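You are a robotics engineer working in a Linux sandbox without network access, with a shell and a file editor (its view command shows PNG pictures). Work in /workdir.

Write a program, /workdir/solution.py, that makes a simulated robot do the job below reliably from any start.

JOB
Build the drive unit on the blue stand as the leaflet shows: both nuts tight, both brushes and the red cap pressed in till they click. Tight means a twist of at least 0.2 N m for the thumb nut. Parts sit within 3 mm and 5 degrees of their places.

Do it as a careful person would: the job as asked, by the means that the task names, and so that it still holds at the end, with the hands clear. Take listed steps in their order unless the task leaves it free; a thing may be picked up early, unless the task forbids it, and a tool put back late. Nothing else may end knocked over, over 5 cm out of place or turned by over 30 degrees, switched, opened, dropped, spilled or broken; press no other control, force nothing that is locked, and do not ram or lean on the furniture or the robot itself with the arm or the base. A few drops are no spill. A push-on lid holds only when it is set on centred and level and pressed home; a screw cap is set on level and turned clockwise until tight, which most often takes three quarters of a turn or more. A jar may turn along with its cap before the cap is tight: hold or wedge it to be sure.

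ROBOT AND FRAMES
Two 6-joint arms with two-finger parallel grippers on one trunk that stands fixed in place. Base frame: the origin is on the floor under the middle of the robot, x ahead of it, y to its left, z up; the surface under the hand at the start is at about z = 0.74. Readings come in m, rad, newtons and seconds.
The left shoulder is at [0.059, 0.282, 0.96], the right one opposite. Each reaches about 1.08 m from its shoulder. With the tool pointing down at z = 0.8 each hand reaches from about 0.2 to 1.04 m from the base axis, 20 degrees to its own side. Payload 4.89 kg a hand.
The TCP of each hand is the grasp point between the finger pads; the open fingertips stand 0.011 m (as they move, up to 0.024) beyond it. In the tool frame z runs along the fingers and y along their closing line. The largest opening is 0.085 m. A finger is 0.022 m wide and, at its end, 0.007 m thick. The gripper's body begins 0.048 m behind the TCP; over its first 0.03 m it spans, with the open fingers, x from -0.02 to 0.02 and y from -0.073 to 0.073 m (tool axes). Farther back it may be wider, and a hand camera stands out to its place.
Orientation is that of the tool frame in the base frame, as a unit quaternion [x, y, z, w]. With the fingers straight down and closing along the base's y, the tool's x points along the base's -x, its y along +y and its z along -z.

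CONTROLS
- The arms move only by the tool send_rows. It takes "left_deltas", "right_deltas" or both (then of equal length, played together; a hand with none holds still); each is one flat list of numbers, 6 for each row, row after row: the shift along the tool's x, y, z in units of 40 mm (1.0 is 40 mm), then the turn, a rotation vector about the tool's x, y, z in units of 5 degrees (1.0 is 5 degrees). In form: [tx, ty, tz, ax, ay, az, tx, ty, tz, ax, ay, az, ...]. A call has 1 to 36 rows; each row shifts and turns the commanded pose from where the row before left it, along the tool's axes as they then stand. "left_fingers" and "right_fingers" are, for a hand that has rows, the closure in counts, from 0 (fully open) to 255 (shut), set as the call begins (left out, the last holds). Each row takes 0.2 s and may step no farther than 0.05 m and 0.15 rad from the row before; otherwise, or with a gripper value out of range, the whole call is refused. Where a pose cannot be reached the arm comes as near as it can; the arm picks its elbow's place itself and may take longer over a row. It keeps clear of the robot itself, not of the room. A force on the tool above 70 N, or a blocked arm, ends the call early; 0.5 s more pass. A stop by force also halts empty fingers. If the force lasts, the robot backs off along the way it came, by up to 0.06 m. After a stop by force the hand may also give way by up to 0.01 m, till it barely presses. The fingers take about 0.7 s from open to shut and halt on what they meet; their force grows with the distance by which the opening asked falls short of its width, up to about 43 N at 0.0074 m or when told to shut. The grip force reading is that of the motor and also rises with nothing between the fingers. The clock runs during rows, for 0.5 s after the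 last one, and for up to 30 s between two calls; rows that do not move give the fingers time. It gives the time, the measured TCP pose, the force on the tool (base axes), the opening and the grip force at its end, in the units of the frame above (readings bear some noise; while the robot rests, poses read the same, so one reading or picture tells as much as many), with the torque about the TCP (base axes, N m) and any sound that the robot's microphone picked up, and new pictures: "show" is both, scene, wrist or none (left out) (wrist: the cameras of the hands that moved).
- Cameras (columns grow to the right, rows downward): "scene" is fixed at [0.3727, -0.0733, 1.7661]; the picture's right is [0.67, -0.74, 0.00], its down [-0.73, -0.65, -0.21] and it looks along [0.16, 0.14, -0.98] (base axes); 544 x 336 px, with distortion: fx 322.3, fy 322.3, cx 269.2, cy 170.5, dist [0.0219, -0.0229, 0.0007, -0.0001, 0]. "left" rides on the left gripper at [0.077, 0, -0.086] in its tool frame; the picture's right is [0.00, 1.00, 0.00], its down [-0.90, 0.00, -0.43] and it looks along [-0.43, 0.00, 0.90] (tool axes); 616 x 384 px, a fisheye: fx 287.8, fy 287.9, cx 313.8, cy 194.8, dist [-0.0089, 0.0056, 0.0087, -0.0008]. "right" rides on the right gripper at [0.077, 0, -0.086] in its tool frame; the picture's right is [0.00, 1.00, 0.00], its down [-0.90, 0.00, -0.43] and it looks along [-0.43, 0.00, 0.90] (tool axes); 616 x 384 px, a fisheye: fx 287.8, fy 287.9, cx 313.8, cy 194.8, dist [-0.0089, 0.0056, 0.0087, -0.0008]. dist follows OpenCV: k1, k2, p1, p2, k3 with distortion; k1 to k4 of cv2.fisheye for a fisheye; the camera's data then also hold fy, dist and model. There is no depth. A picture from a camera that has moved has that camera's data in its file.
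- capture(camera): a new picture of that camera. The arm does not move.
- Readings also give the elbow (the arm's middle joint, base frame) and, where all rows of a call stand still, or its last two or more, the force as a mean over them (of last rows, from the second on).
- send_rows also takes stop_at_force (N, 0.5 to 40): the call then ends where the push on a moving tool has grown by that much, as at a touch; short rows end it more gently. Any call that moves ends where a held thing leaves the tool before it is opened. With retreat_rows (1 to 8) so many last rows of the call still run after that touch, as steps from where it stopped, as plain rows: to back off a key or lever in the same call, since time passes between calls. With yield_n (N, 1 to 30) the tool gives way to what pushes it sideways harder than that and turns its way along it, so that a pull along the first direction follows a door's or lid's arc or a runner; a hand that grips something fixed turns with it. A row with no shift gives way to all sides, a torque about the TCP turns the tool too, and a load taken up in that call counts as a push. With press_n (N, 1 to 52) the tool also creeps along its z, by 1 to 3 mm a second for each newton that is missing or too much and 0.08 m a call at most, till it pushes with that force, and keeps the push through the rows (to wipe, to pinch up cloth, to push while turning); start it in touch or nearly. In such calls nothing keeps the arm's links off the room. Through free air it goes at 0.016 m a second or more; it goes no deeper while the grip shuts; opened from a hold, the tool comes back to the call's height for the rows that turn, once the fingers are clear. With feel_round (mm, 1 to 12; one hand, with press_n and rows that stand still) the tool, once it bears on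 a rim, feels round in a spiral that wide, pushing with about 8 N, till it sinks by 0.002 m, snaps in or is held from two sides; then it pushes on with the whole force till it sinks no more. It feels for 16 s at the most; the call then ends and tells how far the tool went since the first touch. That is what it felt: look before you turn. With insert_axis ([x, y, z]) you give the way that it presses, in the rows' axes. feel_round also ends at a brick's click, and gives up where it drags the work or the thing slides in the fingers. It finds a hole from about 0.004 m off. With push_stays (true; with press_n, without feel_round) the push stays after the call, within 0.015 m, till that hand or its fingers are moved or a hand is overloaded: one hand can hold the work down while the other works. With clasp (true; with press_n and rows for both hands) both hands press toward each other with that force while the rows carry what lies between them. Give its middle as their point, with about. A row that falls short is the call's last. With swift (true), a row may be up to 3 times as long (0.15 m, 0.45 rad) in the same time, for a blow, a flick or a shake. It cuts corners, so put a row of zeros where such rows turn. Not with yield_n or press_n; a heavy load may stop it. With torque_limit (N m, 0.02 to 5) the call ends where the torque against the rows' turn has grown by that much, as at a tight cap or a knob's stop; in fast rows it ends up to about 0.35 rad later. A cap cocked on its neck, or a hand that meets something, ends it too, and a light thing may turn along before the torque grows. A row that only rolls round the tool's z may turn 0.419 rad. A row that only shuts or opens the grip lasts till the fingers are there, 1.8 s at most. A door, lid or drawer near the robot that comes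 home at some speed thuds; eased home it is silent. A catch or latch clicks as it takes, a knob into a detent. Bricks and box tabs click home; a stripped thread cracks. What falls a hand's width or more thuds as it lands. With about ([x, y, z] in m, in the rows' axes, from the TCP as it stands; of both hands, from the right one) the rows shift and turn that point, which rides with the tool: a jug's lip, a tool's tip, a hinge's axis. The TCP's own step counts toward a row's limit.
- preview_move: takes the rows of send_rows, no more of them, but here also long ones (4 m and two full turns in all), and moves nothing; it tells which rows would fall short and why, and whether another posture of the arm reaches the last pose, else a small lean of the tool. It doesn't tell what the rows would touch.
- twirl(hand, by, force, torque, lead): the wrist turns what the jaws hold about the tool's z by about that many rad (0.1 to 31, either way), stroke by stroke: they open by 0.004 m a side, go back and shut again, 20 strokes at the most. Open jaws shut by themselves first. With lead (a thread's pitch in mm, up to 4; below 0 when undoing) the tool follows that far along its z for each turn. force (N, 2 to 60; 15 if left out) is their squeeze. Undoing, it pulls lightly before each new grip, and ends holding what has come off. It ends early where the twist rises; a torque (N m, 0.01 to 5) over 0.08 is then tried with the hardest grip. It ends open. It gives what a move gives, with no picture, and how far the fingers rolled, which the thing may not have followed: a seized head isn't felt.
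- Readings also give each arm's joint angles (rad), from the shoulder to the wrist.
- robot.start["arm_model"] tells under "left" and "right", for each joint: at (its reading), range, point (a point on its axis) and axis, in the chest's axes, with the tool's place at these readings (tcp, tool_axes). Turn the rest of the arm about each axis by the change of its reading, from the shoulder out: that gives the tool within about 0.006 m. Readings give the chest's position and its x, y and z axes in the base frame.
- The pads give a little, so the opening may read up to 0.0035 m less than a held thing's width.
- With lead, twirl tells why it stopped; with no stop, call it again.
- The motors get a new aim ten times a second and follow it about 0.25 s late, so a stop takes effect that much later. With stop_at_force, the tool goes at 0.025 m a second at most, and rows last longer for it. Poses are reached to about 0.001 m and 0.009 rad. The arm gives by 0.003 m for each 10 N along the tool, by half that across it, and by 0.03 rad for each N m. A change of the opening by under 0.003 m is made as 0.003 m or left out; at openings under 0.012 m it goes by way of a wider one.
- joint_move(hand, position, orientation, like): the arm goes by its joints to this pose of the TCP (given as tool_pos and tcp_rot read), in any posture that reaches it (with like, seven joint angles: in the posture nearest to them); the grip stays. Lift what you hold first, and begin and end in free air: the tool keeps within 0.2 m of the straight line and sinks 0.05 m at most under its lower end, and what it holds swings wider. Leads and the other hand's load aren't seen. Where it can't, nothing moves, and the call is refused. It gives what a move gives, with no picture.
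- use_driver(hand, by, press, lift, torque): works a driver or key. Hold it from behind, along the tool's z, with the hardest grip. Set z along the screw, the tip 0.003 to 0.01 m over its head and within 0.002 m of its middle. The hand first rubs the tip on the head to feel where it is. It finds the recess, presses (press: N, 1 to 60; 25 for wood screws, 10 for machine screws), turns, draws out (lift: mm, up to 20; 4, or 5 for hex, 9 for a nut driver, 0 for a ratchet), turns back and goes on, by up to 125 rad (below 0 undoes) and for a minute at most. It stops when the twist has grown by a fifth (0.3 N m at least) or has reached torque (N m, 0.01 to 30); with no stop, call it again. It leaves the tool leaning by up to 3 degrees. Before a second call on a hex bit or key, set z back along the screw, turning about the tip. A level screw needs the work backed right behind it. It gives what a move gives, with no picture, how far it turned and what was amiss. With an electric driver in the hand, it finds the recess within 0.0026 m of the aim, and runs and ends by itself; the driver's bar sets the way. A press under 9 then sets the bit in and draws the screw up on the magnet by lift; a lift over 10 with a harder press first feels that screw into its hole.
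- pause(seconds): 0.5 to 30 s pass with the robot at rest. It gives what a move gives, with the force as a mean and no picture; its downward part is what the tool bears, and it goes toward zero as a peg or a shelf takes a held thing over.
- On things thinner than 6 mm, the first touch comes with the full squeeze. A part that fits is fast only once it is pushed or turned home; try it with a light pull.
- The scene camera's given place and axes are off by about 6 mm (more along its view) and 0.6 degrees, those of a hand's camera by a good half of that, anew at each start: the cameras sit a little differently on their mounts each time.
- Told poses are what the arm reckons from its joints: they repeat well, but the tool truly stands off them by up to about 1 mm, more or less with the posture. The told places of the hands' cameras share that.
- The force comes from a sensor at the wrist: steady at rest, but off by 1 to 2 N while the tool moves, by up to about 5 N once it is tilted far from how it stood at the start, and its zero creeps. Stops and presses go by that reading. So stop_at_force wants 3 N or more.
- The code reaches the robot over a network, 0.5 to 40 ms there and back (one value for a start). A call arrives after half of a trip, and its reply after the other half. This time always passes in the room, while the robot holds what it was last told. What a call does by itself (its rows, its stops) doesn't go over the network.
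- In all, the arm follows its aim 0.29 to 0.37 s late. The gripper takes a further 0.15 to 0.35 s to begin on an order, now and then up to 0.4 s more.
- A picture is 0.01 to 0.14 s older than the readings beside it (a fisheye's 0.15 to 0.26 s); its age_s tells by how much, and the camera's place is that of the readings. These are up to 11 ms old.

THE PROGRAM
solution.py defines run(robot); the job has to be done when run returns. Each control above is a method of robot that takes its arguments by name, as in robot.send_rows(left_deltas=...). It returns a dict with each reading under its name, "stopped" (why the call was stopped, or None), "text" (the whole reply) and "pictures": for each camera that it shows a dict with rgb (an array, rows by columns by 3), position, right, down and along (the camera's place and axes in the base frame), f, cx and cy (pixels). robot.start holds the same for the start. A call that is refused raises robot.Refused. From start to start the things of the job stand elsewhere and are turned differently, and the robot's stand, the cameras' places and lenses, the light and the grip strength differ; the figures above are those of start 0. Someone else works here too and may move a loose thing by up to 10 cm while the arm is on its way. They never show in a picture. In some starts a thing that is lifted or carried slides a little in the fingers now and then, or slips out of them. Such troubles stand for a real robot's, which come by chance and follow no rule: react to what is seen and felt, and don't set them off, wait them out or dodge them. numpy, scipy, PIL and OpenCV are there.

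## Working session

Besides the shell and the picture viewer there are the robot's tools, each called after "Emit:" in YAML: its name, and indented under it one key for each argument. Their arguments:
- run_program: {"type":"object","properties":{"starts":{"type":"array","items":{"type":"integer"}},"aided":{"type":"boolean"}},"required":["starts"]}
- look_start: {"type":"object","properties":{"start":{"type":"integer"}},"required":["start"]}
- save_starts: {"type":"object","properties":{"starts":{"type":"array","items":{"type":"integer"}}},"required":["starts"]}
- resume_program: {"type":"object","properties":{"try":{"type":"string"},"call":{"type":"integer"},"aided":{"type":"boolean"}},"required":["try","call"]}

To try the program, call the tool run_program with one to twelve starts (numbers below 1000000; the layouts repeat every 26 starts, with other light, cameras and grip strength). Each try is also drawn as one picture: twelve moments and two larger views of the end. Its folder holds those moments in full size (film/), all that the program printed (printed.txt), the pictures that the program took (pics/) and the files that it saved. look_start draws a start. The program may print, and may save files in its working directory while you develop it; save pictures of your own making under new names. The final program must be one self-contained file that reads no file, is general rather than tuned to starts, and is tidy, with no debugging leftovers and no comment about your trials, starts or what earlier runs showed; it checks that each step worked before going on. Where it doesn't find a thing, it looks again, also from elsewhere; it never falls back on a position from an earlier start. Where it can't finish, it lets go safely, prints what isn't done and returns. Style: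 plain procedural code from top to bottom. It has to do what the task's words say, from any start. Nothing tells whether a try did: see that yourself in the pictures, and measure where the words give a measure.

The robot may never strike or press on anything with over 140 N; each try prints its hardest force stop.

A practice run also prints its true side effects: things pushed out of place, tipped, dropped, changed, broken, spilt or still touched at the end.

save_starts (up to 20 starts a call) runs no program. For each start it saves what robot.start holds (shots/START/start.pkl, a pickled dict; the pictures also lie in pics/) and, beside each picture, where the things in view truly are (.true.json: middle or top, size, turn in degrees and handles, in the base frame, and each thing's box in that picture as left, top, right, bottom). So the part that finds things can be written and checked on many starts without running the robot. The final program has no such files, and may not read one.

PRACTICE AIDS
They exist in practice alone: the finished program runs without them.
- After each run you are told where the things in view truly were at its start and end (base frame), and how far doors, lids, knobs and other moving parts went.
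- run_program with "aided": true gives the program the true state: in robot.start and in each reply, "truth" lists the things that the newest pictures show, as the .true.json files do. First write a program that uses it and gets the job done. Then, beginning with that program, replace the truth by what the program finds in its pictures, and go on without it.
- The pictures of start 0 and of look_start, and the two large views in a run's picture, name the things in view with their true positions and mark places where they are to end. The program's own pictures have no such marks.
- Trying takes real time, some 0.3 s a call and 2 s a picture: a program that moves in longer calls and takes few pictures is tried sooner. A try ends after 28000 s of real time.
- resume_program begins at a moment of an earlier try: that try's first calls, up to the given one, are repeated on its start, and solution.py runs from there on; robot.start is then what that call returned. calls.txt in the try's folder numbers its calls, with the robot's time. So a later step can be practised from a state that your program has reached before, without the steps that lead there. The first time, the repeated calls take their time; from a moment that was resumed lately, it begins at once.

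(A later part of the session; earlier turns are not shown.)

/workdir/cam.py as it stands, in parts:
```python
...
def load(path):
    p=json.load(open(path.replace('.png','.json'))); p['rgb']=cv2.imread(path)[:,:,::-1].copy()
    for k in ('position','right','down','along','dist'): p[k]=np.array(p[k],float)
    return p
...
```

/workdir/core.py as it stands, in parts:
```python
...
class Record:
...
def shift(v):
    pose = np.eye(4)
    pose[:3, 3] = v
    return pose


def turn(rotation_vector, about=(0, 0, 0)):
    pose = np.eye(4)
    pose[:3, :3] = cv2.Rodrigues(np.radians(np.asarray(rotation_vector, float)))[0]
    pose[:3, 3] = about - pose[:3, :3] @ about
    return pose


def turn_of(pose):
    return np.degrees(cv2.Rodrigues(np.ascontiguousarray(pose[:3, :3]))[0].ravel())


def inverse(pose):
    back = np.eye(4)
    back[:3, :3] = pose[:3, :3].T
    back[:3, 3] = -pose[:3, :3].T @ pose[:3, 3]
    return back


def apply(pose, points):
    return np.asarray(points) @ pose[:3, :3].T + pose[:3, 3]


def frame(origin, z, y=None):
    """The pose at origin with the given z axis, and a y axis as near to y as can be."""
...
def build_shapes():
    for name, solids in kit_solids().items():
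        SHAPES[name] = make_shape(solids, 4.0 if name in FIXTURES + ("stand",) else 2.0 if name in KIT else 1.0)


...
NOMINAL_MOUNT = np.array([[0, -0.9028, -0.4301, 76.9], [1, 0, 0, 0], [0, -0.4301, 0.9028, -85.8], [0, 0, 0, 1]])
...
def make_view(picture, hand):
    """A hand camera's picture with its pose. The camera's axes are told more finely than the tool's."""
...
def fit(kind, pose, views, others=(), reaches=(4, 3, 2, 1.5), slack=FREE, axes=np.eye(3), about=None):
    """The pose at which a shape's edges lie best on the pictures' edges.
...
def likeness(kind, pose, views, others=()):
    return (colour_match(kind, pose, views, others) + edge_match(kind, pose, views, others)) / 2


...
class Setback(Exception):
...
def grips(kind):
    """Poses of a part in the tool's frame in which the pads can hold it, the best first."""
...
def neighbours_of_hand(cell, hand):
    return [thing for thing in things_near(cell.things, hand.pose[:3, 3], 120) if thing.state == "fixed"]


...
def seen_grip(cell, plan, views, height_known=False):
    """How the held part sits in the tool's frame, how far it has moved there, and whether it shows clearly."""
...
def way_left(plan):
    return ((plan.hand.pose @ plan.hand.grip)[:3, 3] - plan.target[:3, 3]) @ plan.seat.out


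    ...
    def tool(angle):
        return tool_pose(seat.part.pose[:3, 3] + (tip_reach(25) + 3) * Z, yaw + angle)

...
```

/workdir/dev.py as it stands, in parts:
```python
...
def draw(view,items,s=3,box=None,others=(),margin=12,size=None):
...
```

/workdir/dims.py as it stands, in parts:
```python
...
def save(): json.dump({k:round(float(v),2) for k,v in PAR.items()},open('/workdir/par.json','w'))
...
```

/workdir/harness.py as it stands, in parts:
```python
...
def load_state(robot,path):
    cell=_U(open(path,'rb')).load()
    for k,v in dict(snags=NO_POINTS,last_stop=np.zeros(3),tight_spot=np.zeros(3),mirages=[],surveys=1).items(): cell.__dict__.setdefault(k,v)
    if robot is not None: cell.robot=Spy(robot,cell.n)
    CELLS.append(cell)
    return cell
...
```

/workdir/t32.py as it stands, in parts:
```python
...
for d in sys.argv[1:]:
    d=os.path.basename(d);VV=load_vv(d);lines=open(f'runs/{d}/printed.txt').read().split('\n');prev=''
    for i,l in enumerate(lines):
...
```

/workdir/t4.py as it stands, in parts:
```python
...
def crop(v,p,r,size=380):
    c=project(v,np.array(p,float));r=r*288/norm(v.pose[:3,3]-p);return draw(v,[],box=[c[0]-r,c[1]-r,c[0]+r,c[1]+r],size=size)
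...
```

View /workdir/runs/038_start123/film.png

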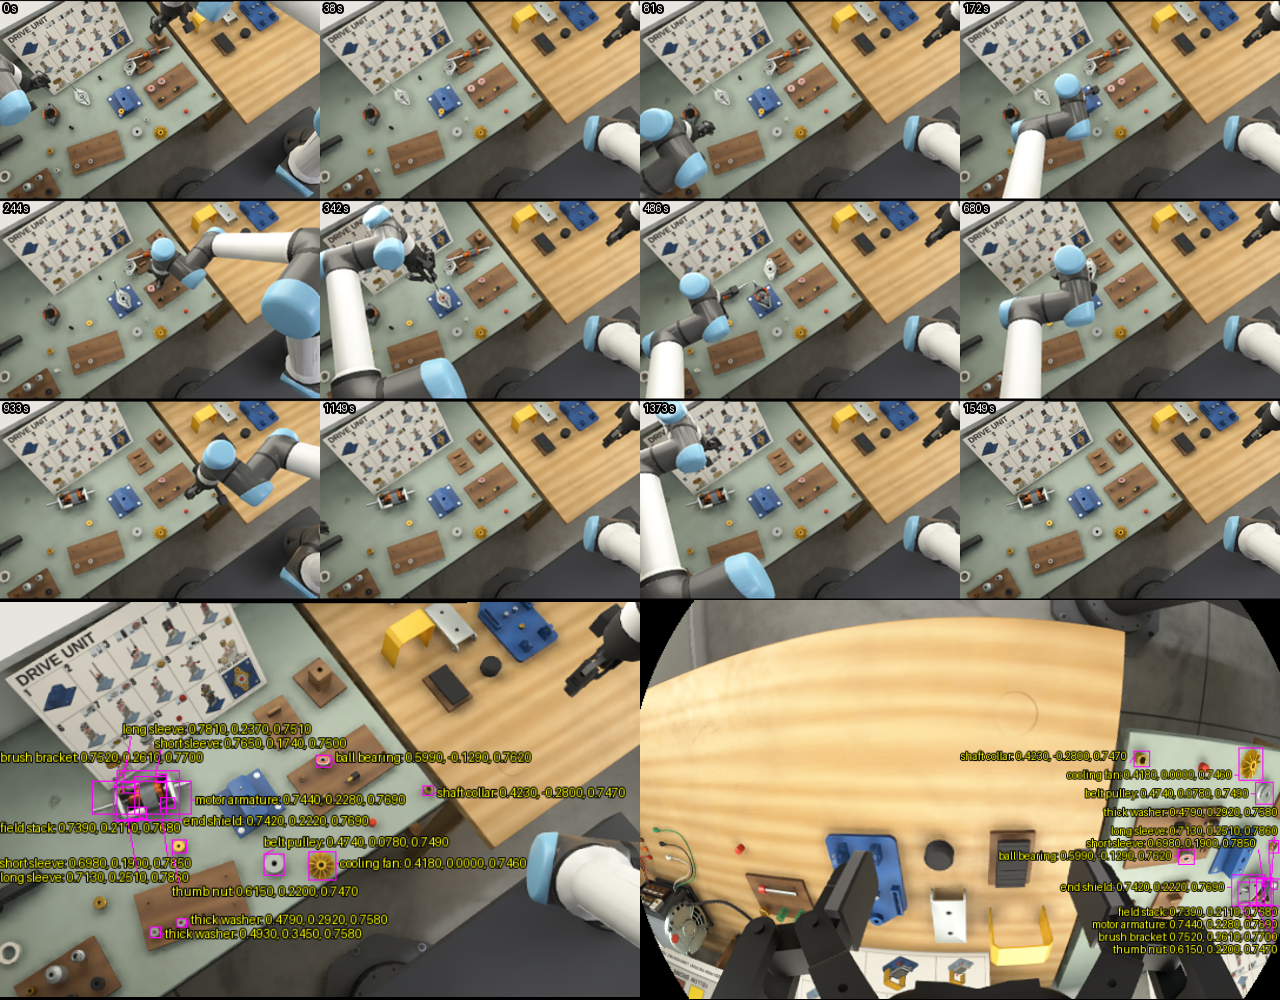

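```bash
cd /workdir && cat src/82_held.py; sed -n 68,200p src/65_clear.py; sed -n 1,104p src/85_fit.py
```

```text
# ---------------------------------------------------------------- watching what the hand holds

def neighbours_of_hand(cell, hand):
    return [thing for thing in things_near(cell.things, hand.pose[:3, 3], 120) if thing.state == "fixed"]


def likely_slips(plan, tool, height_known):
    """Ways in which the held part may have moved between the pads, and the slack to fit it with.

    The camera can't tell a slide down from a shift aside. A slide is likelier, unless a touch rules it out.
    Only a large part has the weight to swing far.
    """
    kind, axis, pads = plan.thing.kind, plan.hand.grip[:3, 2], apply(tool, plan.grip.pads)
    if plan.grip.droop:
        swings = np.degrees(np.arctan2(axis[0], -axis[2])) - np.sign(plan.grip.pitch) * np.arange(16, 90, 4)
        return [shift(tool[:3, :3] @ slide) @ turn(swing * tool[:3, 1], pads)
                for swing in (0, *swings) for slide in (0 * X, -5 * X, 5 * X, 4 * Z)], (4, 0.4, 4)
    turns = [swing * Y for swing in (0, -5, 5, -11, 11, -18, 18) if kind in LARGE or not swing]
    turns += [(0, swing, spin) for swing in (-2, 2) for spin in (-10, -5, 5, 10) if kind in FLANGED]
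    aside = 3 * unit(np.cross(tool[:3, 1], Z))
    slides = [aside, -aside] if height_known else [3 * Z, -3 * Z, -6 * Z, -10 * Z]
    slack = (2, 0.4, 0.05) if height_known else (0.6, 0.4, 1) if kind in LARGE else (0.15, 0.4, 0.6)
    return [turn(tool[:3, :3] @ way, pads) for way in turns] + [shift(slide) for slide in slides], slack


def seen_grip(cell, plan, views, height_known=False):
    """How the held part sits in the tool's frame, how far it has moved there, and whether it shows clearly."""
    kind, grip, tool = plan.thing.kind, plan.hand.grip, views[0].tool
    shape, pads = SHAPES[kind], apply(tool, plan.grip.pads)
    others, axes = neighbours_of_hand(cell, plan.hand), frame(pads, Z, tool[:3, 1])[:3, :3]
    slips, slack = likely_slips(plan, tool, height_known)
    poses = [fit(kind, slip @ tool @ grip, views, others, (6, 4, 3, 2, 1.5), (*slack, 0.7, 5, 3), axes,
                 apply(slip, pads)) for slip in slips]
    if not height_known:
        poses.append(fit(kind, tool @ grip, views, others, (3, 2, 1.5), (0.2, 0.4, 0.02, 0.1, 0.1, 0.3), axes, pads))
    moves = [norm(apply(pose, shape.corners) - apply(tool @ grip, shape.corners)).max() for pose in poses]
    scores = [likeness(kind, pose, views, others) - 0.05 * np.clip(moved - 1, 0, 1)
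              for pose, moved in zip(poses, moves)]
    scores[-1] += 0.02
    best = np.argmax(scores)
    note("inhand", apply(inverse(tool) @ poses[best], shape.middle) - apply(grip, shape.middle), turn_of(inverse(tool) @ poses[best] @ inverse(grip)), best - len(poses), scores[best], scores[-1], keep=(kind, views[-1], poses[best]))
    return (inverse(tool) @ poses[best], moves[best], True) if scores[best] > 0.27 else (grip, 0, False)


def views_from_the_side(cell, hand):
    """A picture of the held part by the other hand's camera, if that hand has room to come near."""
    other, middle = hand.other, apply(hand.pose @ hand.grip, SHAPES[hand.held.kind].middle)
    for yaw in sorted(hand.side * np.arange(15, 150, 15), key=lambda yaw: -abs(heading(yaw) @ hand.pose[:3, 1])):
        tool = above(cell, other, viewpoint(middle, 300, yaw, 30 * np.cross(heading(yaw), Z), off_axis=33))
        if within_reach(other, tool) and min(room_between(other, pose) for pose in line(other, other.aim, tool)) > 45:
            cross_over(cell, other, tool, 85, BENCH + 180)
            view = look(cell, other)
            view.tool, view.fingers = hand.view.tool, np.stack(hand_boxes(hand.opening), 1)
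            park(cell, other)
            return [view]
    return []


def view_against_other_ground(cell, hand):
    """A picture of the held part from a little aside, posed as if the hand had stayed where it is."""
    cross_over(cell, hand, above(cell, hand, drawn_in(hand, shift((-30, 65 * hand.side, 10)) @ hand.aim)))
    view = look(cell, hand)
    view.tool, view.pose = hand.view.tool, hand.view.pose
    return view


def sight_pins(cell, view):
    """Notes how far the ends of the rods and of the shaft stand off their places, where a picture shows them."""
    for pin in cell.pins:
        others = [thing for thing in cell.things if thing.state != "loose" and thing.kind != pin.owner]
        rim = apply(pin.pose, np.column_stack([circle(12, corners=8), np.zeros(8)])) + pin.off
        sight = view.pose[:3, 3] - pin.pose[:3, 3]
        there = any(thing.kind == pin.owner and thing.state == "fixed" for thing in cell.things)
        if there and in_sight(view, rim, others).all() and angle_between(sight, Z) < 50 and norm(sight) < 230:
            starts = [pin.off, np.zeros(3)] + [0.7 * pin.play * heading(way) for way in range(0, 360, 60)]
            poses = [fit(pin.kind, shift(start) @ pin.pose, [view], others, (3, 2, 1.5), (1, 1, 0.01, 0.01, 0.01, 0.01))
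                     for start in starts]
            scores = [edge_match(pin.kind, pose, [view], others) for pose in poses]
            off = poses[np.argmax(scores)][:3, 3] - pin.pose[:3, 3]
            note("pin", pin.kind, off[:2], max(scores), keep=(pin.kind, view, poses[np.argmax(scores)]))
            if max(scores) > 0.5 and norm(off) < pin.play + 1:
                pin.off = off


def check_grip(cell, plan, in_the_open=True, height_known=False):
    """Looks how the part sits in the hand, and takes a second picture if it seems to have moved or may have drooped."""
    hand, here = plan.hand, plan.hand.aim
    hand.view = look(cell, hand)
    grip, moved, clear = seen_grip(cell, plan, [hand.view], height_known)
    doubtful = moved > 2 or not clear
    if plan.grip.droop and (in_the_open or doubtful):
        grip, moved, _ = seen_grip(cell, plan, [hand.view] + views_from_the_side(cell, hand))
    elif in_the_open and doubtful:
        grip, moved, _ = seen_grip(cell, plan, [hand.view] * clear + [view_against_other_ground(cell, hand)])
        cross_over(cell, hand, shift(moved * Z) @ here)
    hand.grip, plan.thing.pose = grip, hand.view.tool @ grip
    sight_pins(cell, hand.view)
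    return moved


def still_held(cell, plan):
    if "left the tool" in (cell.reply["stopped"] or "") or plan.hand.opening < plan.grip.width - 4:
        raise Setback(f"the {plan.thing.kind} slipped out of the fingers")




def safe_heights(cell, hand, tools, floor=BENCH, margin=16):
    """For each pose, the lowest height of the TCP at which the hand and its load clear everything."""
    ground = np.maximum(height_map(obstacles(cell), margin), floor)
    if hand.held:
        body = np.vstack([hand_points(hand.opening), apply(hand.grip, SHAPES[hand.held.kind].skin[:600])])
    else:
        body = np.vstack([hand_points(85), hand_points(20)])
    heights = []
    for tool in tools:
        wrist = [np.linspace(a, b, 8) + way for a, b in posture(hand, tool).links[2:]
                 for way in (-36 * Z, *(28 * heading(90 * k) - 24 * Z for k in range(4)))]
        points = np.vstack([apply(tool, body), *wrist])
        heights.append(tool[2, 3] + np.max(ground[map_cells(points)] - points[:, 2]) + 0.75 * margin)
    return np.array(heights)


def at_least(tool, height):
    return shift(max(0, height - tool[2, 3]) * Z) @ tool


def above(cell, hand, tool):
    return at_least(tool, safe_heights(cell, hand, [tool])[0])


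def drawn_in(hand, tool, spare=8):
    while posture(hand, tool).spare < spare:
        tool = shift(3 * unit((hand.base - tool[:3, 3]) * (1, 1, 0))) @ tool
    return tool


def cross_over(cell, hand, goal, opening=None, floor=BENCH):
    """Goes straight up, across no higher than needed, and straight down to the goal."""
    way = [hand.aim] + line(hand, hand.aim, goal, 12)
    for _ in range(2):
        heights = ndimage.maximum_filter1d(safe_heights(cell, hand, way, floor), 7)
        heights = np.minimum(np.maximum.accumulate(heights), np.maximum.accumulate(heights[::-1])[::-1])
        way = [drawn_in(hand, at_least(tool, height)) for tool, height in zip(way, heights)]
    move(cell, hand, *way[:-1:3], way[-1], goal, opening=opening)


def rise(cell, hand, least=0):
    move(cell, hand, drawn_in(hand, above(cell, hand, shift(least * Z) @ hand.aim)), step=25)


def park(cell, hand):
    place = tool_pose(hand.base + (330, 110 * hand.side, 70))
    if norm(hand.aim[:3, 3] - place[:3, 3]) > 10:
        cross_over(cell, hand, place, floor=BENCH + 180)


def travel(cell, hand, goal, opening=None):
    park(cell, hand.other)
    far = norm(goal[:2, 3] - hand.aim[:2, 3]) > 130
    from_afar = abs(hand.aim[1, 3]) > 500 and hand.aim[2, 3] > BENCH + 250
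    cross_over(cell, hand, goal, opening, BENCH + (180 if from_afar else 40 if far else 0))


def room_between(hand, tool):
    """How near the two arms come with this hand's tool at a pose."""
    arms = []
    for one, pose in ((hand, tool), (hand.other, hand.other.pose)):
        links, body = posture(one, pose).links, apply(pose, hand_points(85, 40))
        axes = np.linspace(links[:, 0], links[:, 1], 12).reshape(-1, 3)
        arms.append((np.vstack([axes, body]), np.r_[np.tile(LINK_RADII, 12), np.zeros(len(body))]))
    (points, radii), (other_points, other_radii) = arms
    return np.min(norm(points[:, None] - other_points) - radii[:, None] - other_radii)


# ---------------------------------------------------------------- putting parts in place

def way_left(plan):
    return ((plan.hand.pose @ plan.hand.grip)[:3, 3] - plan.target[:3, 3]) @ plan.seat.out


def tool_before(plan, distance):
    """The tool's pose with the part so far before its seat. It starts on its pin and then draws that into line."""
    seat = plan.seat
    aside = seat.pin.off * np.clip((distance - seat.entry + 40) / 25, 0, 1) if seat.pin else 0
    return shift(distance * seat.out + aside) @ plan.target @ inverse(plan.hand.grip)


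def over_its_seat(plan, within):
    aside = np.cross((plan.hand.pose @ plan.hand.grip)[:3, 3] - plan.target[:3, 3], plan.seat.out)
    return plan.seat.entry > 0 and norm(aside) < within


def bring(cell, plan):
    """Carries the part to above its seat, and looks till it's sure how the part sits in the hand."""
    hand, seat = plan.hand, plan.seat
    for _ in range(4):
        if not plan_setting(cell, plan):
            break
        travel(cell, hand, above(cell, hand, tool_before(plan, seat.entry + (28 if seat.pin else 10))))
        still_held(cell, plan)
        if check_grip(cell, plan) < 4 and plan_setting(cell, plan):
            return
    raise Setback(f"the {seat.kind} sits badly in the fingers")


def aim_by_bracket(cell, plan):
    """The unit has some play on the stand, so a brush is aimed at where its holder is seen."""
    bracket = next(thing for thing in cell.things if thing.kind == "bracket")
    others = [thing for thing in cell.things if thing.state != "loose" and thing is not bracket]
    seen = fit("bracket", bracket.pose, [plan.hand.view], others, slack=(1, 1, 0.01, 0.01, 0.01, 2))
    plan.target = seen @ inverse(bracket.pose) @ plan.target


def approach(cell, plan):
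    """Takes the part to just before the way into its seat."""
    hand, seat = plan.hand, plan.seat
    if seat.kind == "brush":
        aim_by_bracket(cell, plan)
    near = tool_before(plan, seat.entry + 9)
    if norm(turn_of(near @ inverse(hand.aim))) > 8 or norm(near[:3, 3] - hand.aim[:3, 3]) > 30:
        travel(cell, hand, above(cell, hand, near))
        if feel_to(cell, hand, near, 5, 5):
            raise Setback(f"the {seat.kind} met something on its way")
        if seat.kind in LARGE:
            check_grip(cell, plan, in_the_open=False)
    settle(cell, hand, tool_before(plan, seat.entry + 3), back=seat.out)
    note("before", offs(plan))


def advance(cell, plan, entry, end, force=4.5):
    """Pushes the part toward its seat, slowly where it is likely to touch. Tells whether it did."""
    distances = [way_left(plan)]
    while distances[-1] > end:
        slow = entry - 4 < distances[-1] < entry + 6 or distances[-1] < end + 10
        distances.append(max(end, distances[-1] - (2 if slow else 5)))
    poses = [tool_before(plan, distance) for distance in distances[1:] + [end]]
    touched = send(cell, plan.hand, poses, stop_at_force=force)
    still_held(cell, plan)
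    return touched


def aim_again(cell, plan):
    """After a touch, looks how the part sits in the hand now, and lines it up a little way back.

    A small part that is well onto its pin is kept in line by that, and can only have slid along it.
    """
    hand, seat, grip = plan.hand, plan.seat, plan.hand.grip
    depth = seat.entry - way_left(plan) if seat.pin and seat.kind not in LARGE else -np.inf
    on_the_rim = -6 < depth < 3.5
    if on_the_rim:
        hand.grip = shift((depth - 0.5) * seat.out @ hand.pose[:3, :3]) @ grip
    moved = check_grip(cell, plan, in_the_open=False, height_known=on_the_rim)
    if moved > 2 and depth >= 3.5:
        hand.grip = grip @ shift((inverse(grip) @ hand.grip)[2, 3] * Z)
    elif moved > 8:
        raise Setback(f"the {seat.kind} has turned in the fingers")
    settle(cell, hand, tool_before(plan, way_left(plan) + 2.5), back=seat.out)


def give_way(hand, push):
    """A part that rubs on its rod sits a little aside in the hand, away from the push."""
    hand.grip = shift(-0.6 * unit(push) @ hand.pose[:3, :3]) @ hand.grip


def wiggle(cell, plan, radius):
    """Leans the part lightly on the rim that it has met, and circles so that it can slip in."""
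    depth = way_left(plan)
    poses = [shift(plan.target[:3, :3] @ heading(50 * k) * radius * np.sin(np.pi * k / 24))
             @ tool_before(plan, depth - 1 - k / 12) for k in range(1, 25)]
    send(cell, plan.hand, poses)


def back_out(cell, plan):
    hand, seat = plan.hand, plan.seat
    if over_its_seat(plan, 8) and way_left(plan) < seat.entry + 5:
        move(cell, hand, shift((seat.entry + 5 - way_left(plan)) * seat.out) @ hand.aim, step=5)
    rise(cell, hand)
```

```bash
cd /workdir && python3 -c "
from PIL import Image
n=[354,363,367,373,376,381,384]
W=Image.new('RGB',(616*3,384+2*560))
for i,k in enumerate(n[:3]):
    W.paste(Image.open(f'runs/038_start123/pics/{k}_right.png'),(616*i,0))
for i,k in enumerate(n[3:]):
    W.paste(Image.open(f'runs/038_start123/pics/{k}_right.png').crop((160,184,480,384)).resize((896,560),Image.BICUBIC),(920*(i%2),384+560*(i//2)))
W.save('/tmp/m.png')
"; sed -n '/^def send/,/^def look(/p' src/60_arms.py
```

```text
def send(cell, hand, poses, opening=None, **options):
    """Plays a row for each pose. Tells why the robot stopped early, or None."""
    if opening is not None:
        options[hand.name + "_fingers"] = closure(opening)
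    for first in range(0, len(poses), 36):
        batch = [hand.aim] + poses[first:first + 36]
        options[hand.name + "_deltas"] = rows_between(batch)
        take_readings(cell, cell.robot.send_rows(**options))
        stopped = cell.reply["stopped"] or (OUT_OF_REACH if OUT_OF_REACH in cell.reply["text"] else "")
        hand.aim = hand.pose if stopped or "press_n" in options else batch[-1]
        if "row's line" in stopped:
            way = unit(batch[-1][:3, 3] - batch[0][:3, 3])
            hand.aim = shift(way * (way @ (hand.pose[:3, 3] - batch[-1][:3, 3]))) @ batch[-1]
        if stopped:
            return stopped
    return None


def correct_aim(hand, lag=2.5):
    """Rows are steps from the last aim, so small errors add up unless the aim is drawn toward the readings."""
    drift = hand.pose[:3, 3] - hand.aim[:3, 3]
    hand.aim = shift(drift * np.clip(1 - 0.7 / max(norm(drift), 0.1), 0.1, 1)) @ hand.aim
    if norm(turn_of(hand.pose @ inverse(hand.aim))) > lag:
        note("AIM TURNED", turn_of(hand.pose @ inverse(hand.aim)), hand=hand)
        hand.aim = hand.pose


def move(cell, hand, *goals, opening=None, step=42.0):
    """Goes through free air from goal to goal, leaving out any that is out of reach, and comes to rest."""
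    while goals:
        poses = [hand.aim]
        for goal in goals:
            poses += line(hand, poses[-1], goal, step)
        stopped = send(cell, hand, poses[1:] + 2 * poses[-1:], opening)
        if stopped and stopped != OUT_OF_REACH:
            raise Setback(f"the {hand.name} arm was stopped: {stopped}")
        note(stopped, "stroke", "OUT OF REACH", goals[-1][:3, 3], hand.pose[:3, 3], hand=hand)
        reached = np.argmin([norm((goal - hand.pose)[:3, 3]) for goal in goals])
        goals = goals[reached + 1:] if stopped else ()
    correct_aim(hand)


def settle(cell, hand, goal, opening=None, back=Z, step=8.0):
    """The arm ignores very small last steps, so an exact pose is reached from a little way off."""
    near = shift(2.4 * back) @ turn(1.3 * Z, goal[:3, 3]) @ goal
    move(cell, hand, near, goal, opening=opening, step=step)


def set_fingers(cell, hand, opening):
    return send(cell, hand, [hand.aim], opening)


def look(cell, hand):
```

View /tmp/m.png

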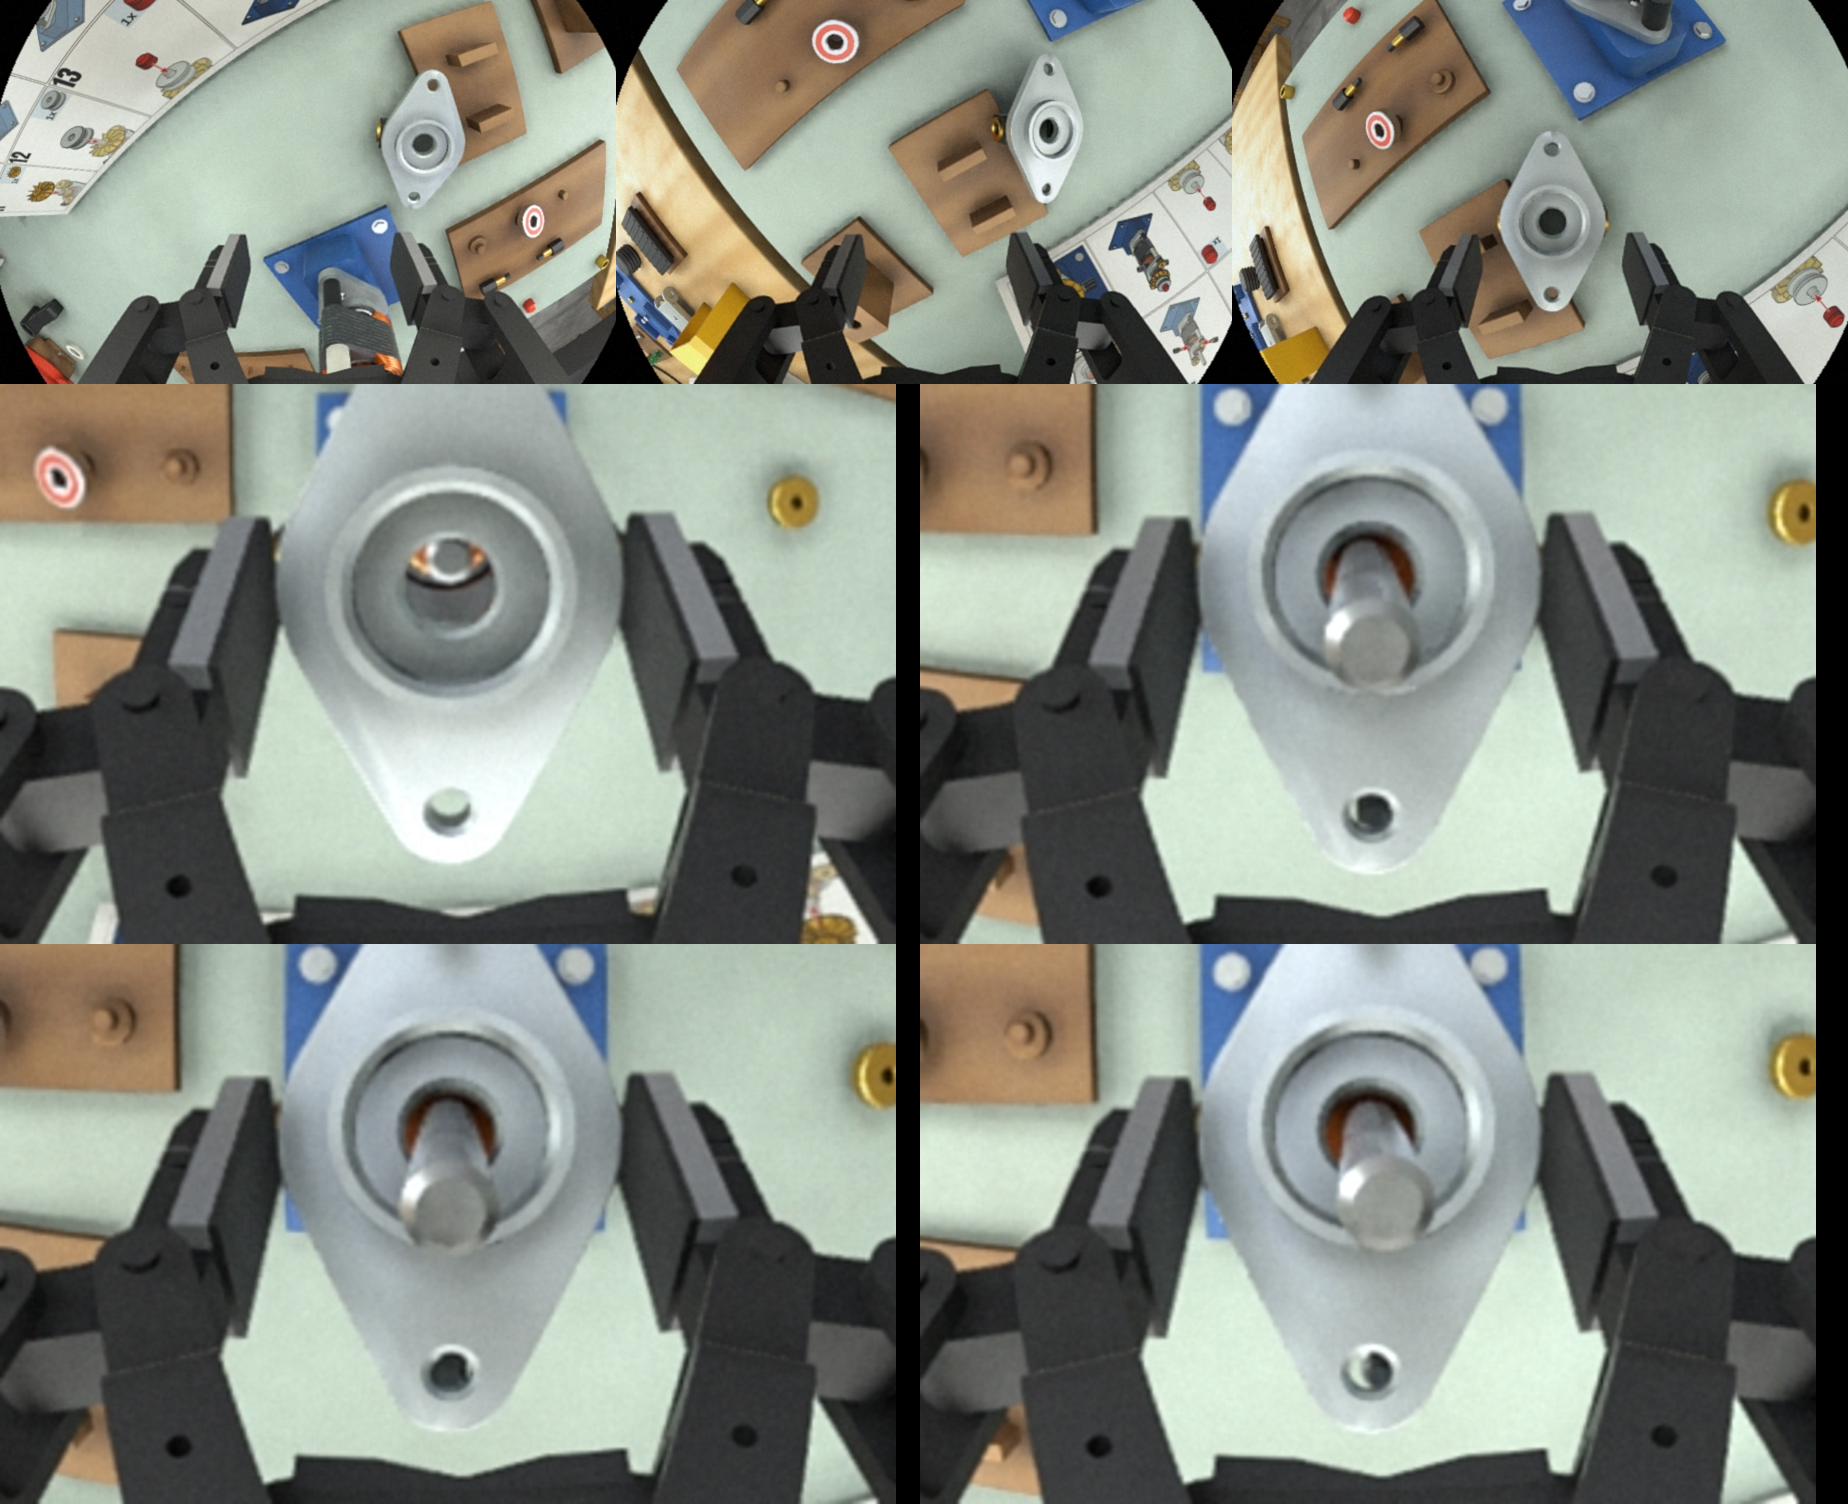

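```bash
cd /workdir && cat > t42.py <<'E'
from dims import *
build_shapes()
d='038_start123'
cell=load_state(None,'cells/123a.pkl')
core.note=lambda *a,**k:print(*a)
for seat in sum(cell.steps,[])[5:8]:
    th=[t for t in cell.things if t.kind==seat.kind and t.state=='loose'][0];th.pose=seat.poses[0];th.state='fixed';seat.part=th
seat=cell.steps[5][0];th=[t for t in cell.things if t.kind=='bracket'][0];th.state='held';hand=cell.hands[1];hand.held=th;hand.opening=56
def view(n):
    p=cam.load(f'runs/{d}/pics/{n}_right.png');R=cam.Rc(p)@NOMINAL_MOUNT[:3,:3].T
    hand.pose=shift(p['position']*1000-R@NOMINAL_MOUNT[:3,3]+hand.offset);v=make_view(p,hand);hand.pose=v.tool;return v
v=view(373)
G=[g for g in grips('bracket') if abs(g.pitch)==30 and (v.tool@g.pose)[2,2]>.99]
g=max(G,key=lambda g:likeness('bracket',v.tool@g.pose,[v]));print(g.pitch,g.pads,g.cost,apply(inverse(g.pose),g.pads))
hand.grip=g.pose;plan=Record(hand=hand,thing=th,grip=g,seat=seat,target=max(seat.poses,key=lambda p:np.sum(p[:3,:3]*(v.tool@g.pose)[:3,:3])))
hand.grip=seen_grip(cell,plan,[v])[0];g0=hand.grip;ims=[]
for n in (373,376,381,384):
    v=view(n);hand.grip=g0;print(n,'way left',way_left(plan),'aside',((v.tool@g0)-plan.target)[:2,3])
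    seen_grip(cell,plan,[v]);tool=v.tool;pads=apply(tool,g.pads);others=neighbours_of_hand(cell,hand);axes=frame(pads,Z,tool[:3,1])[:3,:3];R=[]
    for sw in (-24,-18,-11,-5,0,5,11,18,24):
        p=fit('bracket',turn(sw*tool[:3,1],pads)@tool@g0,[v],others,(6,4,3,2,1.5),(.6,.4,1,.7,5,3),axes,pads)
        R.append((likeness('bracket',p,[v],others),p));print('  ',sw,turn_of(p@inverse(plan.target)).round(1),(apply(p,21.6*Z)-apply(plan.target,21.6*Z)).round(1),round(R[-1][0],3))
    ims.append(draw(v,[('bracket',max(R,key=lambda r:r[0])[1])],2,box=(210,120,430,384)))
cv2.imwrite('/tmp/m.png',np.hstack(ims))
E
time python3 t42.py; for r in runs/0[23]*_start*; do awk '/PLAN /{on=($2=="bracket" && $NF=="True"); if(on) p=$4} on&&/advanced/{printf "%s p%s %s\n", FILENAME, p, substr($0,13,90)}' $r/printed.txt; done | sed 's#runs/##; s#/printed.txt##' | tail -45
```

```text
30 [ 0.    0.   14.14] 1.5526315789473684 [ 0.    0.   23.86]
inhand [-0.6   0.42  0.12] [ 0.04  0.64 -0.06] -20 0.6792465493747898 0.6591883480882138
373 way left 101.60707875511062 aside [ 0.48 -0.85]
inhand [-0.02  0.11 -0.01] [-0.    0.    0.01] -1 0.7209037355429708 0.7209037355429708
   -24 [  0.1 -22.9  -0.3] [  1.5  -0.8 102. ] 0.345
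   -18 [ 0.1 -2.7  0.2] [  0.8  -0.7 101.6] 0.665
   -11 [ 0.  -0.7 -0.2] [  0.7  -0.7 101.5] 0.68
   -5 [ 0.   0.1 -0.4] [  0.7  -0.8 101.4] 0.686
   0 [ 0.   0.5 -0.4] [  0.7  -0.8 101.5] 0.702
   5 [ 0.1  1.3 -0.6] [  0.7  -0.7 101.7] 0.702
   11 [ 0.1  1.9 -0.7] [  0.7  -0.7 101.8] 0.696
   18 [ 0.  13.8 -0.3] [  1.1  -0.8 101.6] 0.547
   24 [ 0.  20.  -0.3] [  0.4  -0.8 101.3] 0.498
376 way left 18.37410516869125 aside [0.22 0.31]
inhand [-2.21  0.16  1.99] [ 0.06 -5.77 -0.16] -4 0.6146494349178626 0.6086941881933124
   -24 [ -0.  -14.5  -0.8] [ 0.4  0.1 18.7] 0.599
   -18 [  0.1 -12.6   0.2] [ 0.2  0.4 18.2] 0.641
   -11 [  0.1 -11.8   0.2] [ 0.3  0.4 18.1] 0.656
   -5 [  0.1 -10.    0.3] [ 0.3  0.4 17.9] 0.633
   0 [ 0.1 -1.2 -0.1] [ 0.2  0.5 18.3] 0.633
   5 [ 0.1  0.  -0.2] [ 0.2  0.5 18.4] 0.584
   11 [ 0.1  7.2 -0.4] [ 0.4  0.5 18.3] 0.49
   18 [-0.1 13.8  0.7] [ 0.4  0.3 18.3] 0.433
   24 [-0.1 23.2  0.1] [-0.   0.2 18.4] 0.404
381 way left 17.00330974547494 aside [ 1.14 -1.22]
inhand [0.01 0.09 0.01] [ 0.02 -0.   -0.04] -1 0.5457480194531188 0.5457480194531188
   -24 [  0.3 -15.2   0.7] [ 1.  -1.  17.3] 0.568
   -18 [  0.3 -13.9   0.7] [ 0.9 -1.  16.8] 0.563
   -11 [ 0.2 -9.   0.6] [ 1.7 -1.2 16.9] 0.549
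   -5 [ 0.2 -3.9  0.8] [ 1.4 -1.3 16.8] 0.553
   0 [ 0.2 -1.4  1. ] [ 1.2 -1.2 16.8] 0.552
   5 [0.1 0.1 1. ] [ 1.2 -1.1 17. ] 0.538
   11 [0.1 4.6 1.2] [ 1.5 -1.1 17.2] 0.478
   18 [-0.  14.3  1.3] [ 0.9 -1.1 16.6] 0.396
   24 [-0.1 23.8  0.5] [ 0.4 -1.2 16.9] 0.364
384 way left 17.230557028684796 aside [ 0.16 -0.25]
inhand [-2.    0.09  1.94] [ 0.29 -5.99 -0.51] -4 0.5709401687153309 0.5244425364271856
   -24 [  0.2 -16.4  -0.6] [ 0.1 -0.  17.4] 0.568
   -18 [  0.  -15.   -1.3] [ 0.1 -0.2 17.2] 0.58
   -11 [ 0.2 -7.3 -0.4] [ 0.6 -0.3 17. ] 0.616
   -5 [ 0.2 -4.3 -1. ] [ 0.3 -0.2 17.1] 0.611
   0 [ 0.2 -1.5 -0.7] [ 0.3 -0.2 17.2] 0.581
   5 [ 0.2  1.5 -0.5] [ 0.5 -0.3 17. ] 0.517
   11 [ 0.2  8.8 -0.4] [ 0.4 -0.2 17.1] 0.46
   18 [-0.  16.5  0.7] [-0.4 -0.2 16.8] 0.434
   24 [ 0.2 24.  -0.8] [-0.5 -0.3 17.2] 0.372
026_start0 p-30 [0.79 0.1  0.45] F[1.  0.9 0.4] Tz-0.09 o57.1 ['stopped in row 21  FORCE']
026_start14 p30 [ 0.7  -0.08 -0.26] F[-0.3 -1.6  1.1] Tz0.00 o58.0 ['stopped in row 21  FORCE']
026_start7 p30 [-0.01 -0.24  0.  ] F[ 1.4  1.2 -0.1] Tz0.14 o57.9 ['stopped in row 21  FORCE']
027_start34 p-30 [-0.3  -0.48  0.39] 0.00 F[-1.3  0.4  0.4] Tz-0.03 o58.0 ['stopped in row 20  FORCE']
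027_start38 p30 [0.08 0.12 0.41] 0.00 F[-3.2  0.7  0.8] Tz0.09 o58.1 ['stopped in row 20  FORCE']
027_start39 p-30 [1.19 0.25 0.26] 0.00 F[-1.3 -0.4  2.1] Tz0.06 o58.0 ['stopped in row 21  FORCE']
027_start45 p-30 [ 0.76 -0.08  0.56] 0.00 F[ 0.2 -1.4  0. ] Tz0.13 o58.0 ['stopped in row 20  FORCE']
028_start30 p-30 [-0.15  0.79  0.51] 0.00 F[-0.2 -0.3  0. ] Tz0.08 o58.0 ['stopped in row 21  FORCE']
028_start44 p30 [-0.06  0.19  0.32] 0.00 F[-0.4  0.9  3.5] Tz0.08 o57.9 ['stopped in row 20  FORCE']
029_start107 p-30 [0.61 0.18 3.45] 0.00 F[-0.2 -0.2 -1.8] Tz-0.02 o58.0 ['stopped in row 19  FORCE']
029_start113 p-30 [0.2  0.84 0.99] 0.00 F[0.8 0.3 1.3] Tz-0.01 o57.9 ['stopped in row 20  FORCE']
029_start116 p30 [ 1.06  0.58 25.98] 0.00 F[ 0.6  0.8 -2.1] Tz0.09 o56.8 ['stopped in row 14  FORCE']
029_start116 p30 [ 0.36  0.71 24.66] 0.00 F[-0.5  1.2 -2.9] Tz0.03 o56.8 ['stopped in row 4 ( FORCE']
029_start45 p30 [-0.04 -0.45  0.56] 0.00 F[ 0.5  0.7 -0.1] Tz0.05 o56.0 ['stopped in row 21  FORCE']
030_start118 p-30 [0.28 0.27 0.63] 0.00 F[1.4 0.3 1.8] Tz-0.04 o58.0 ['stopped in row 20  FORCE']
030_start120 p-30 [-0.11  0.83 24.99] 0.00 F[1.4 0.7 1. ] Tz-0.09 o58.1 ['stopped in row 15  FORCE']
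030_start120 p-30 [0.18 0.66 0.46] 0.00 F[1.4 0.6 3. ] Tz-0.08 o58.1 ['stopped in row 12  FORCE']
030_start121 p-30 [ 1.29 -0.35 26.37] 0.00 F[ 0.5 -0.2 -2.6] Tz-0.02 o58.0 ['stopped in row 14  FORCE']
030_start121 p-30 [ 0.43  0.25 24.95] 0.00 F[-1.2  0.7 -2.3] Tz-0.05 o58.0 ['stopped in row 4 ( FORCE']
032_start106 p-30 [0.82 0.26 0.91] 0.00 F[ 0.2 -0.8  1.4] Tz0.00 o56.0 ['stopped in row 21  FORCE']
032_start126 p-30 [ 0.57  0.03 24.52] 0.00 F[-0.4 -0.2 -2.3] Tz0.02 o57.9 ['stopped in row 15  FORCE']
032_start126 p-30 [ 0.54  0.1  25.04] 0.00 F[-0.4  0.  -0.9] Tz-0.01 o57.9 ['stopped in row 4 ( FORCE']
032_start127 p-30 [0.11 0.12 0.2 ] 0.00 F[ 0.7 -0.1  0.4] Tz0.01 o58.0 ['stopped in row 21  FORCE']
032_start140 p30 [-0.45  0.27 25.5 ] 0.00 F[ 0.8 -2.8 -0.3] Tz-0.23 o58.0 ['stopped in row 14  FORCE']
032_start140 p30 [0.19 0.05 1.9 ] 0.00 F[ 0.5 -2.6  1.3] Tz-0.20 o58.0 ['stopped in row 10  FORCE']
033_start109 p-30 [-0.26  0.63  1.07] 0.00 F[ 0.5  1.  -1. ] Tz-0.09 o58.1 ['stopped in row 20  FORCE']
033_start110 p-30 [-0.54  0.5   2.64] 0.00 F[-1.5  0.6 -1.1] Tz-0.10 o58.0 ['stopped in row 19  FORCE']
033_start111 p-30 [-0.34 -0.49  0.6 ] 0.00 F[-0.3  0.7  1.7] Tz-0.01 o58.1 ['stopped in row 20  FORCE']
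033_start112 p-30 [0.5  0.34 0.3 ] 0.00 F[ 0.2 -1.8  1.2] Tz0.13 o58.0 ['stopped in row 20  FORCE']
034_start117 p30 [ 0.01  0.1  23.49] 0.00 F[-0.9  0.  -1.4] Tz-0.03 o58.0 ['stopped in row 15  FORCE']
034_start117 p30 [-0.1   0.45  0.48] 0.00 F[-0.2 -0.1  0. ] Tz0.02 o58.0 ['stopped in row 12  FORCE']
034_start122 p30 [ 0.8  -0.01  0.39] 0.00 F[0.3 0.6 1.3] Tz0.06 o58.0 ['stopped in row 20  FORCE']
034_start125 p-30 [0.08 0.19 0.74] 0.00 F[ 1.8 -0.2  0.6] Tz-0.03 o57.8 ['stopped in row 20  FORCE']
034_start128 p-30 [0.48 0.14 0.78] 0.00 F[-1.1  0.2  1.6] Tz-0.02 o57.9 ['stopped in row 19  FORCE']
035_start125 p-30 [0.22 0.09 0.54] 0.00 F[1.7 0.7 0.4] Tz-0.09 o57.8 ['stopped in row 21  FORCE']
035_start142 p30 [0.39 0.29 0.79] 0.00 F[ 0.1 -0.7  1.7] Tz0.00 o58.0 ['stopped in row 20  FORCE']
035_start27 p30 [-0.   -0.2  -0.01] 0.00 F[-0.9 -0.8  1.5] Tz-0.04 o58.4 ['stopped in row 21  FORCE']
036_start108 p-30 [ 0.25  0.41 25.29] 0.00 F[-0.5  0.6 -1.1] Tz-0.04 o58.0 ['stopped in row 14  FORCE']
036_start108 p-30 [ 0.09  0.25 25.39] 0.00 F[ 0.1  0.5 -1.3] Tz-0.02 o58.0 ['stopped in row 5 ( FORCE']
036_start115 p-30 [-0.47  0.22  1.08] 0.00 F[-0.2  1.1  2.2] Tz-0.04 o58.0 ['stopped in row 20  FORCE']
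036_start119 p-30 [-0.26 -0.17  0.9 ] 0.00 F[1.5 0.  1.9] Tz0.03 o58.0 ['stopped in row 20  FORCE']
036_start129 p-30 [0.41 0.34 0.14] 0.00 F[ 1.1 -2.   0.4] Tz0.18 o57.9 ['stopped in row 21  FORCE']
real	0m13.816s
user	0m13.308s
sys	0m0.267s
```

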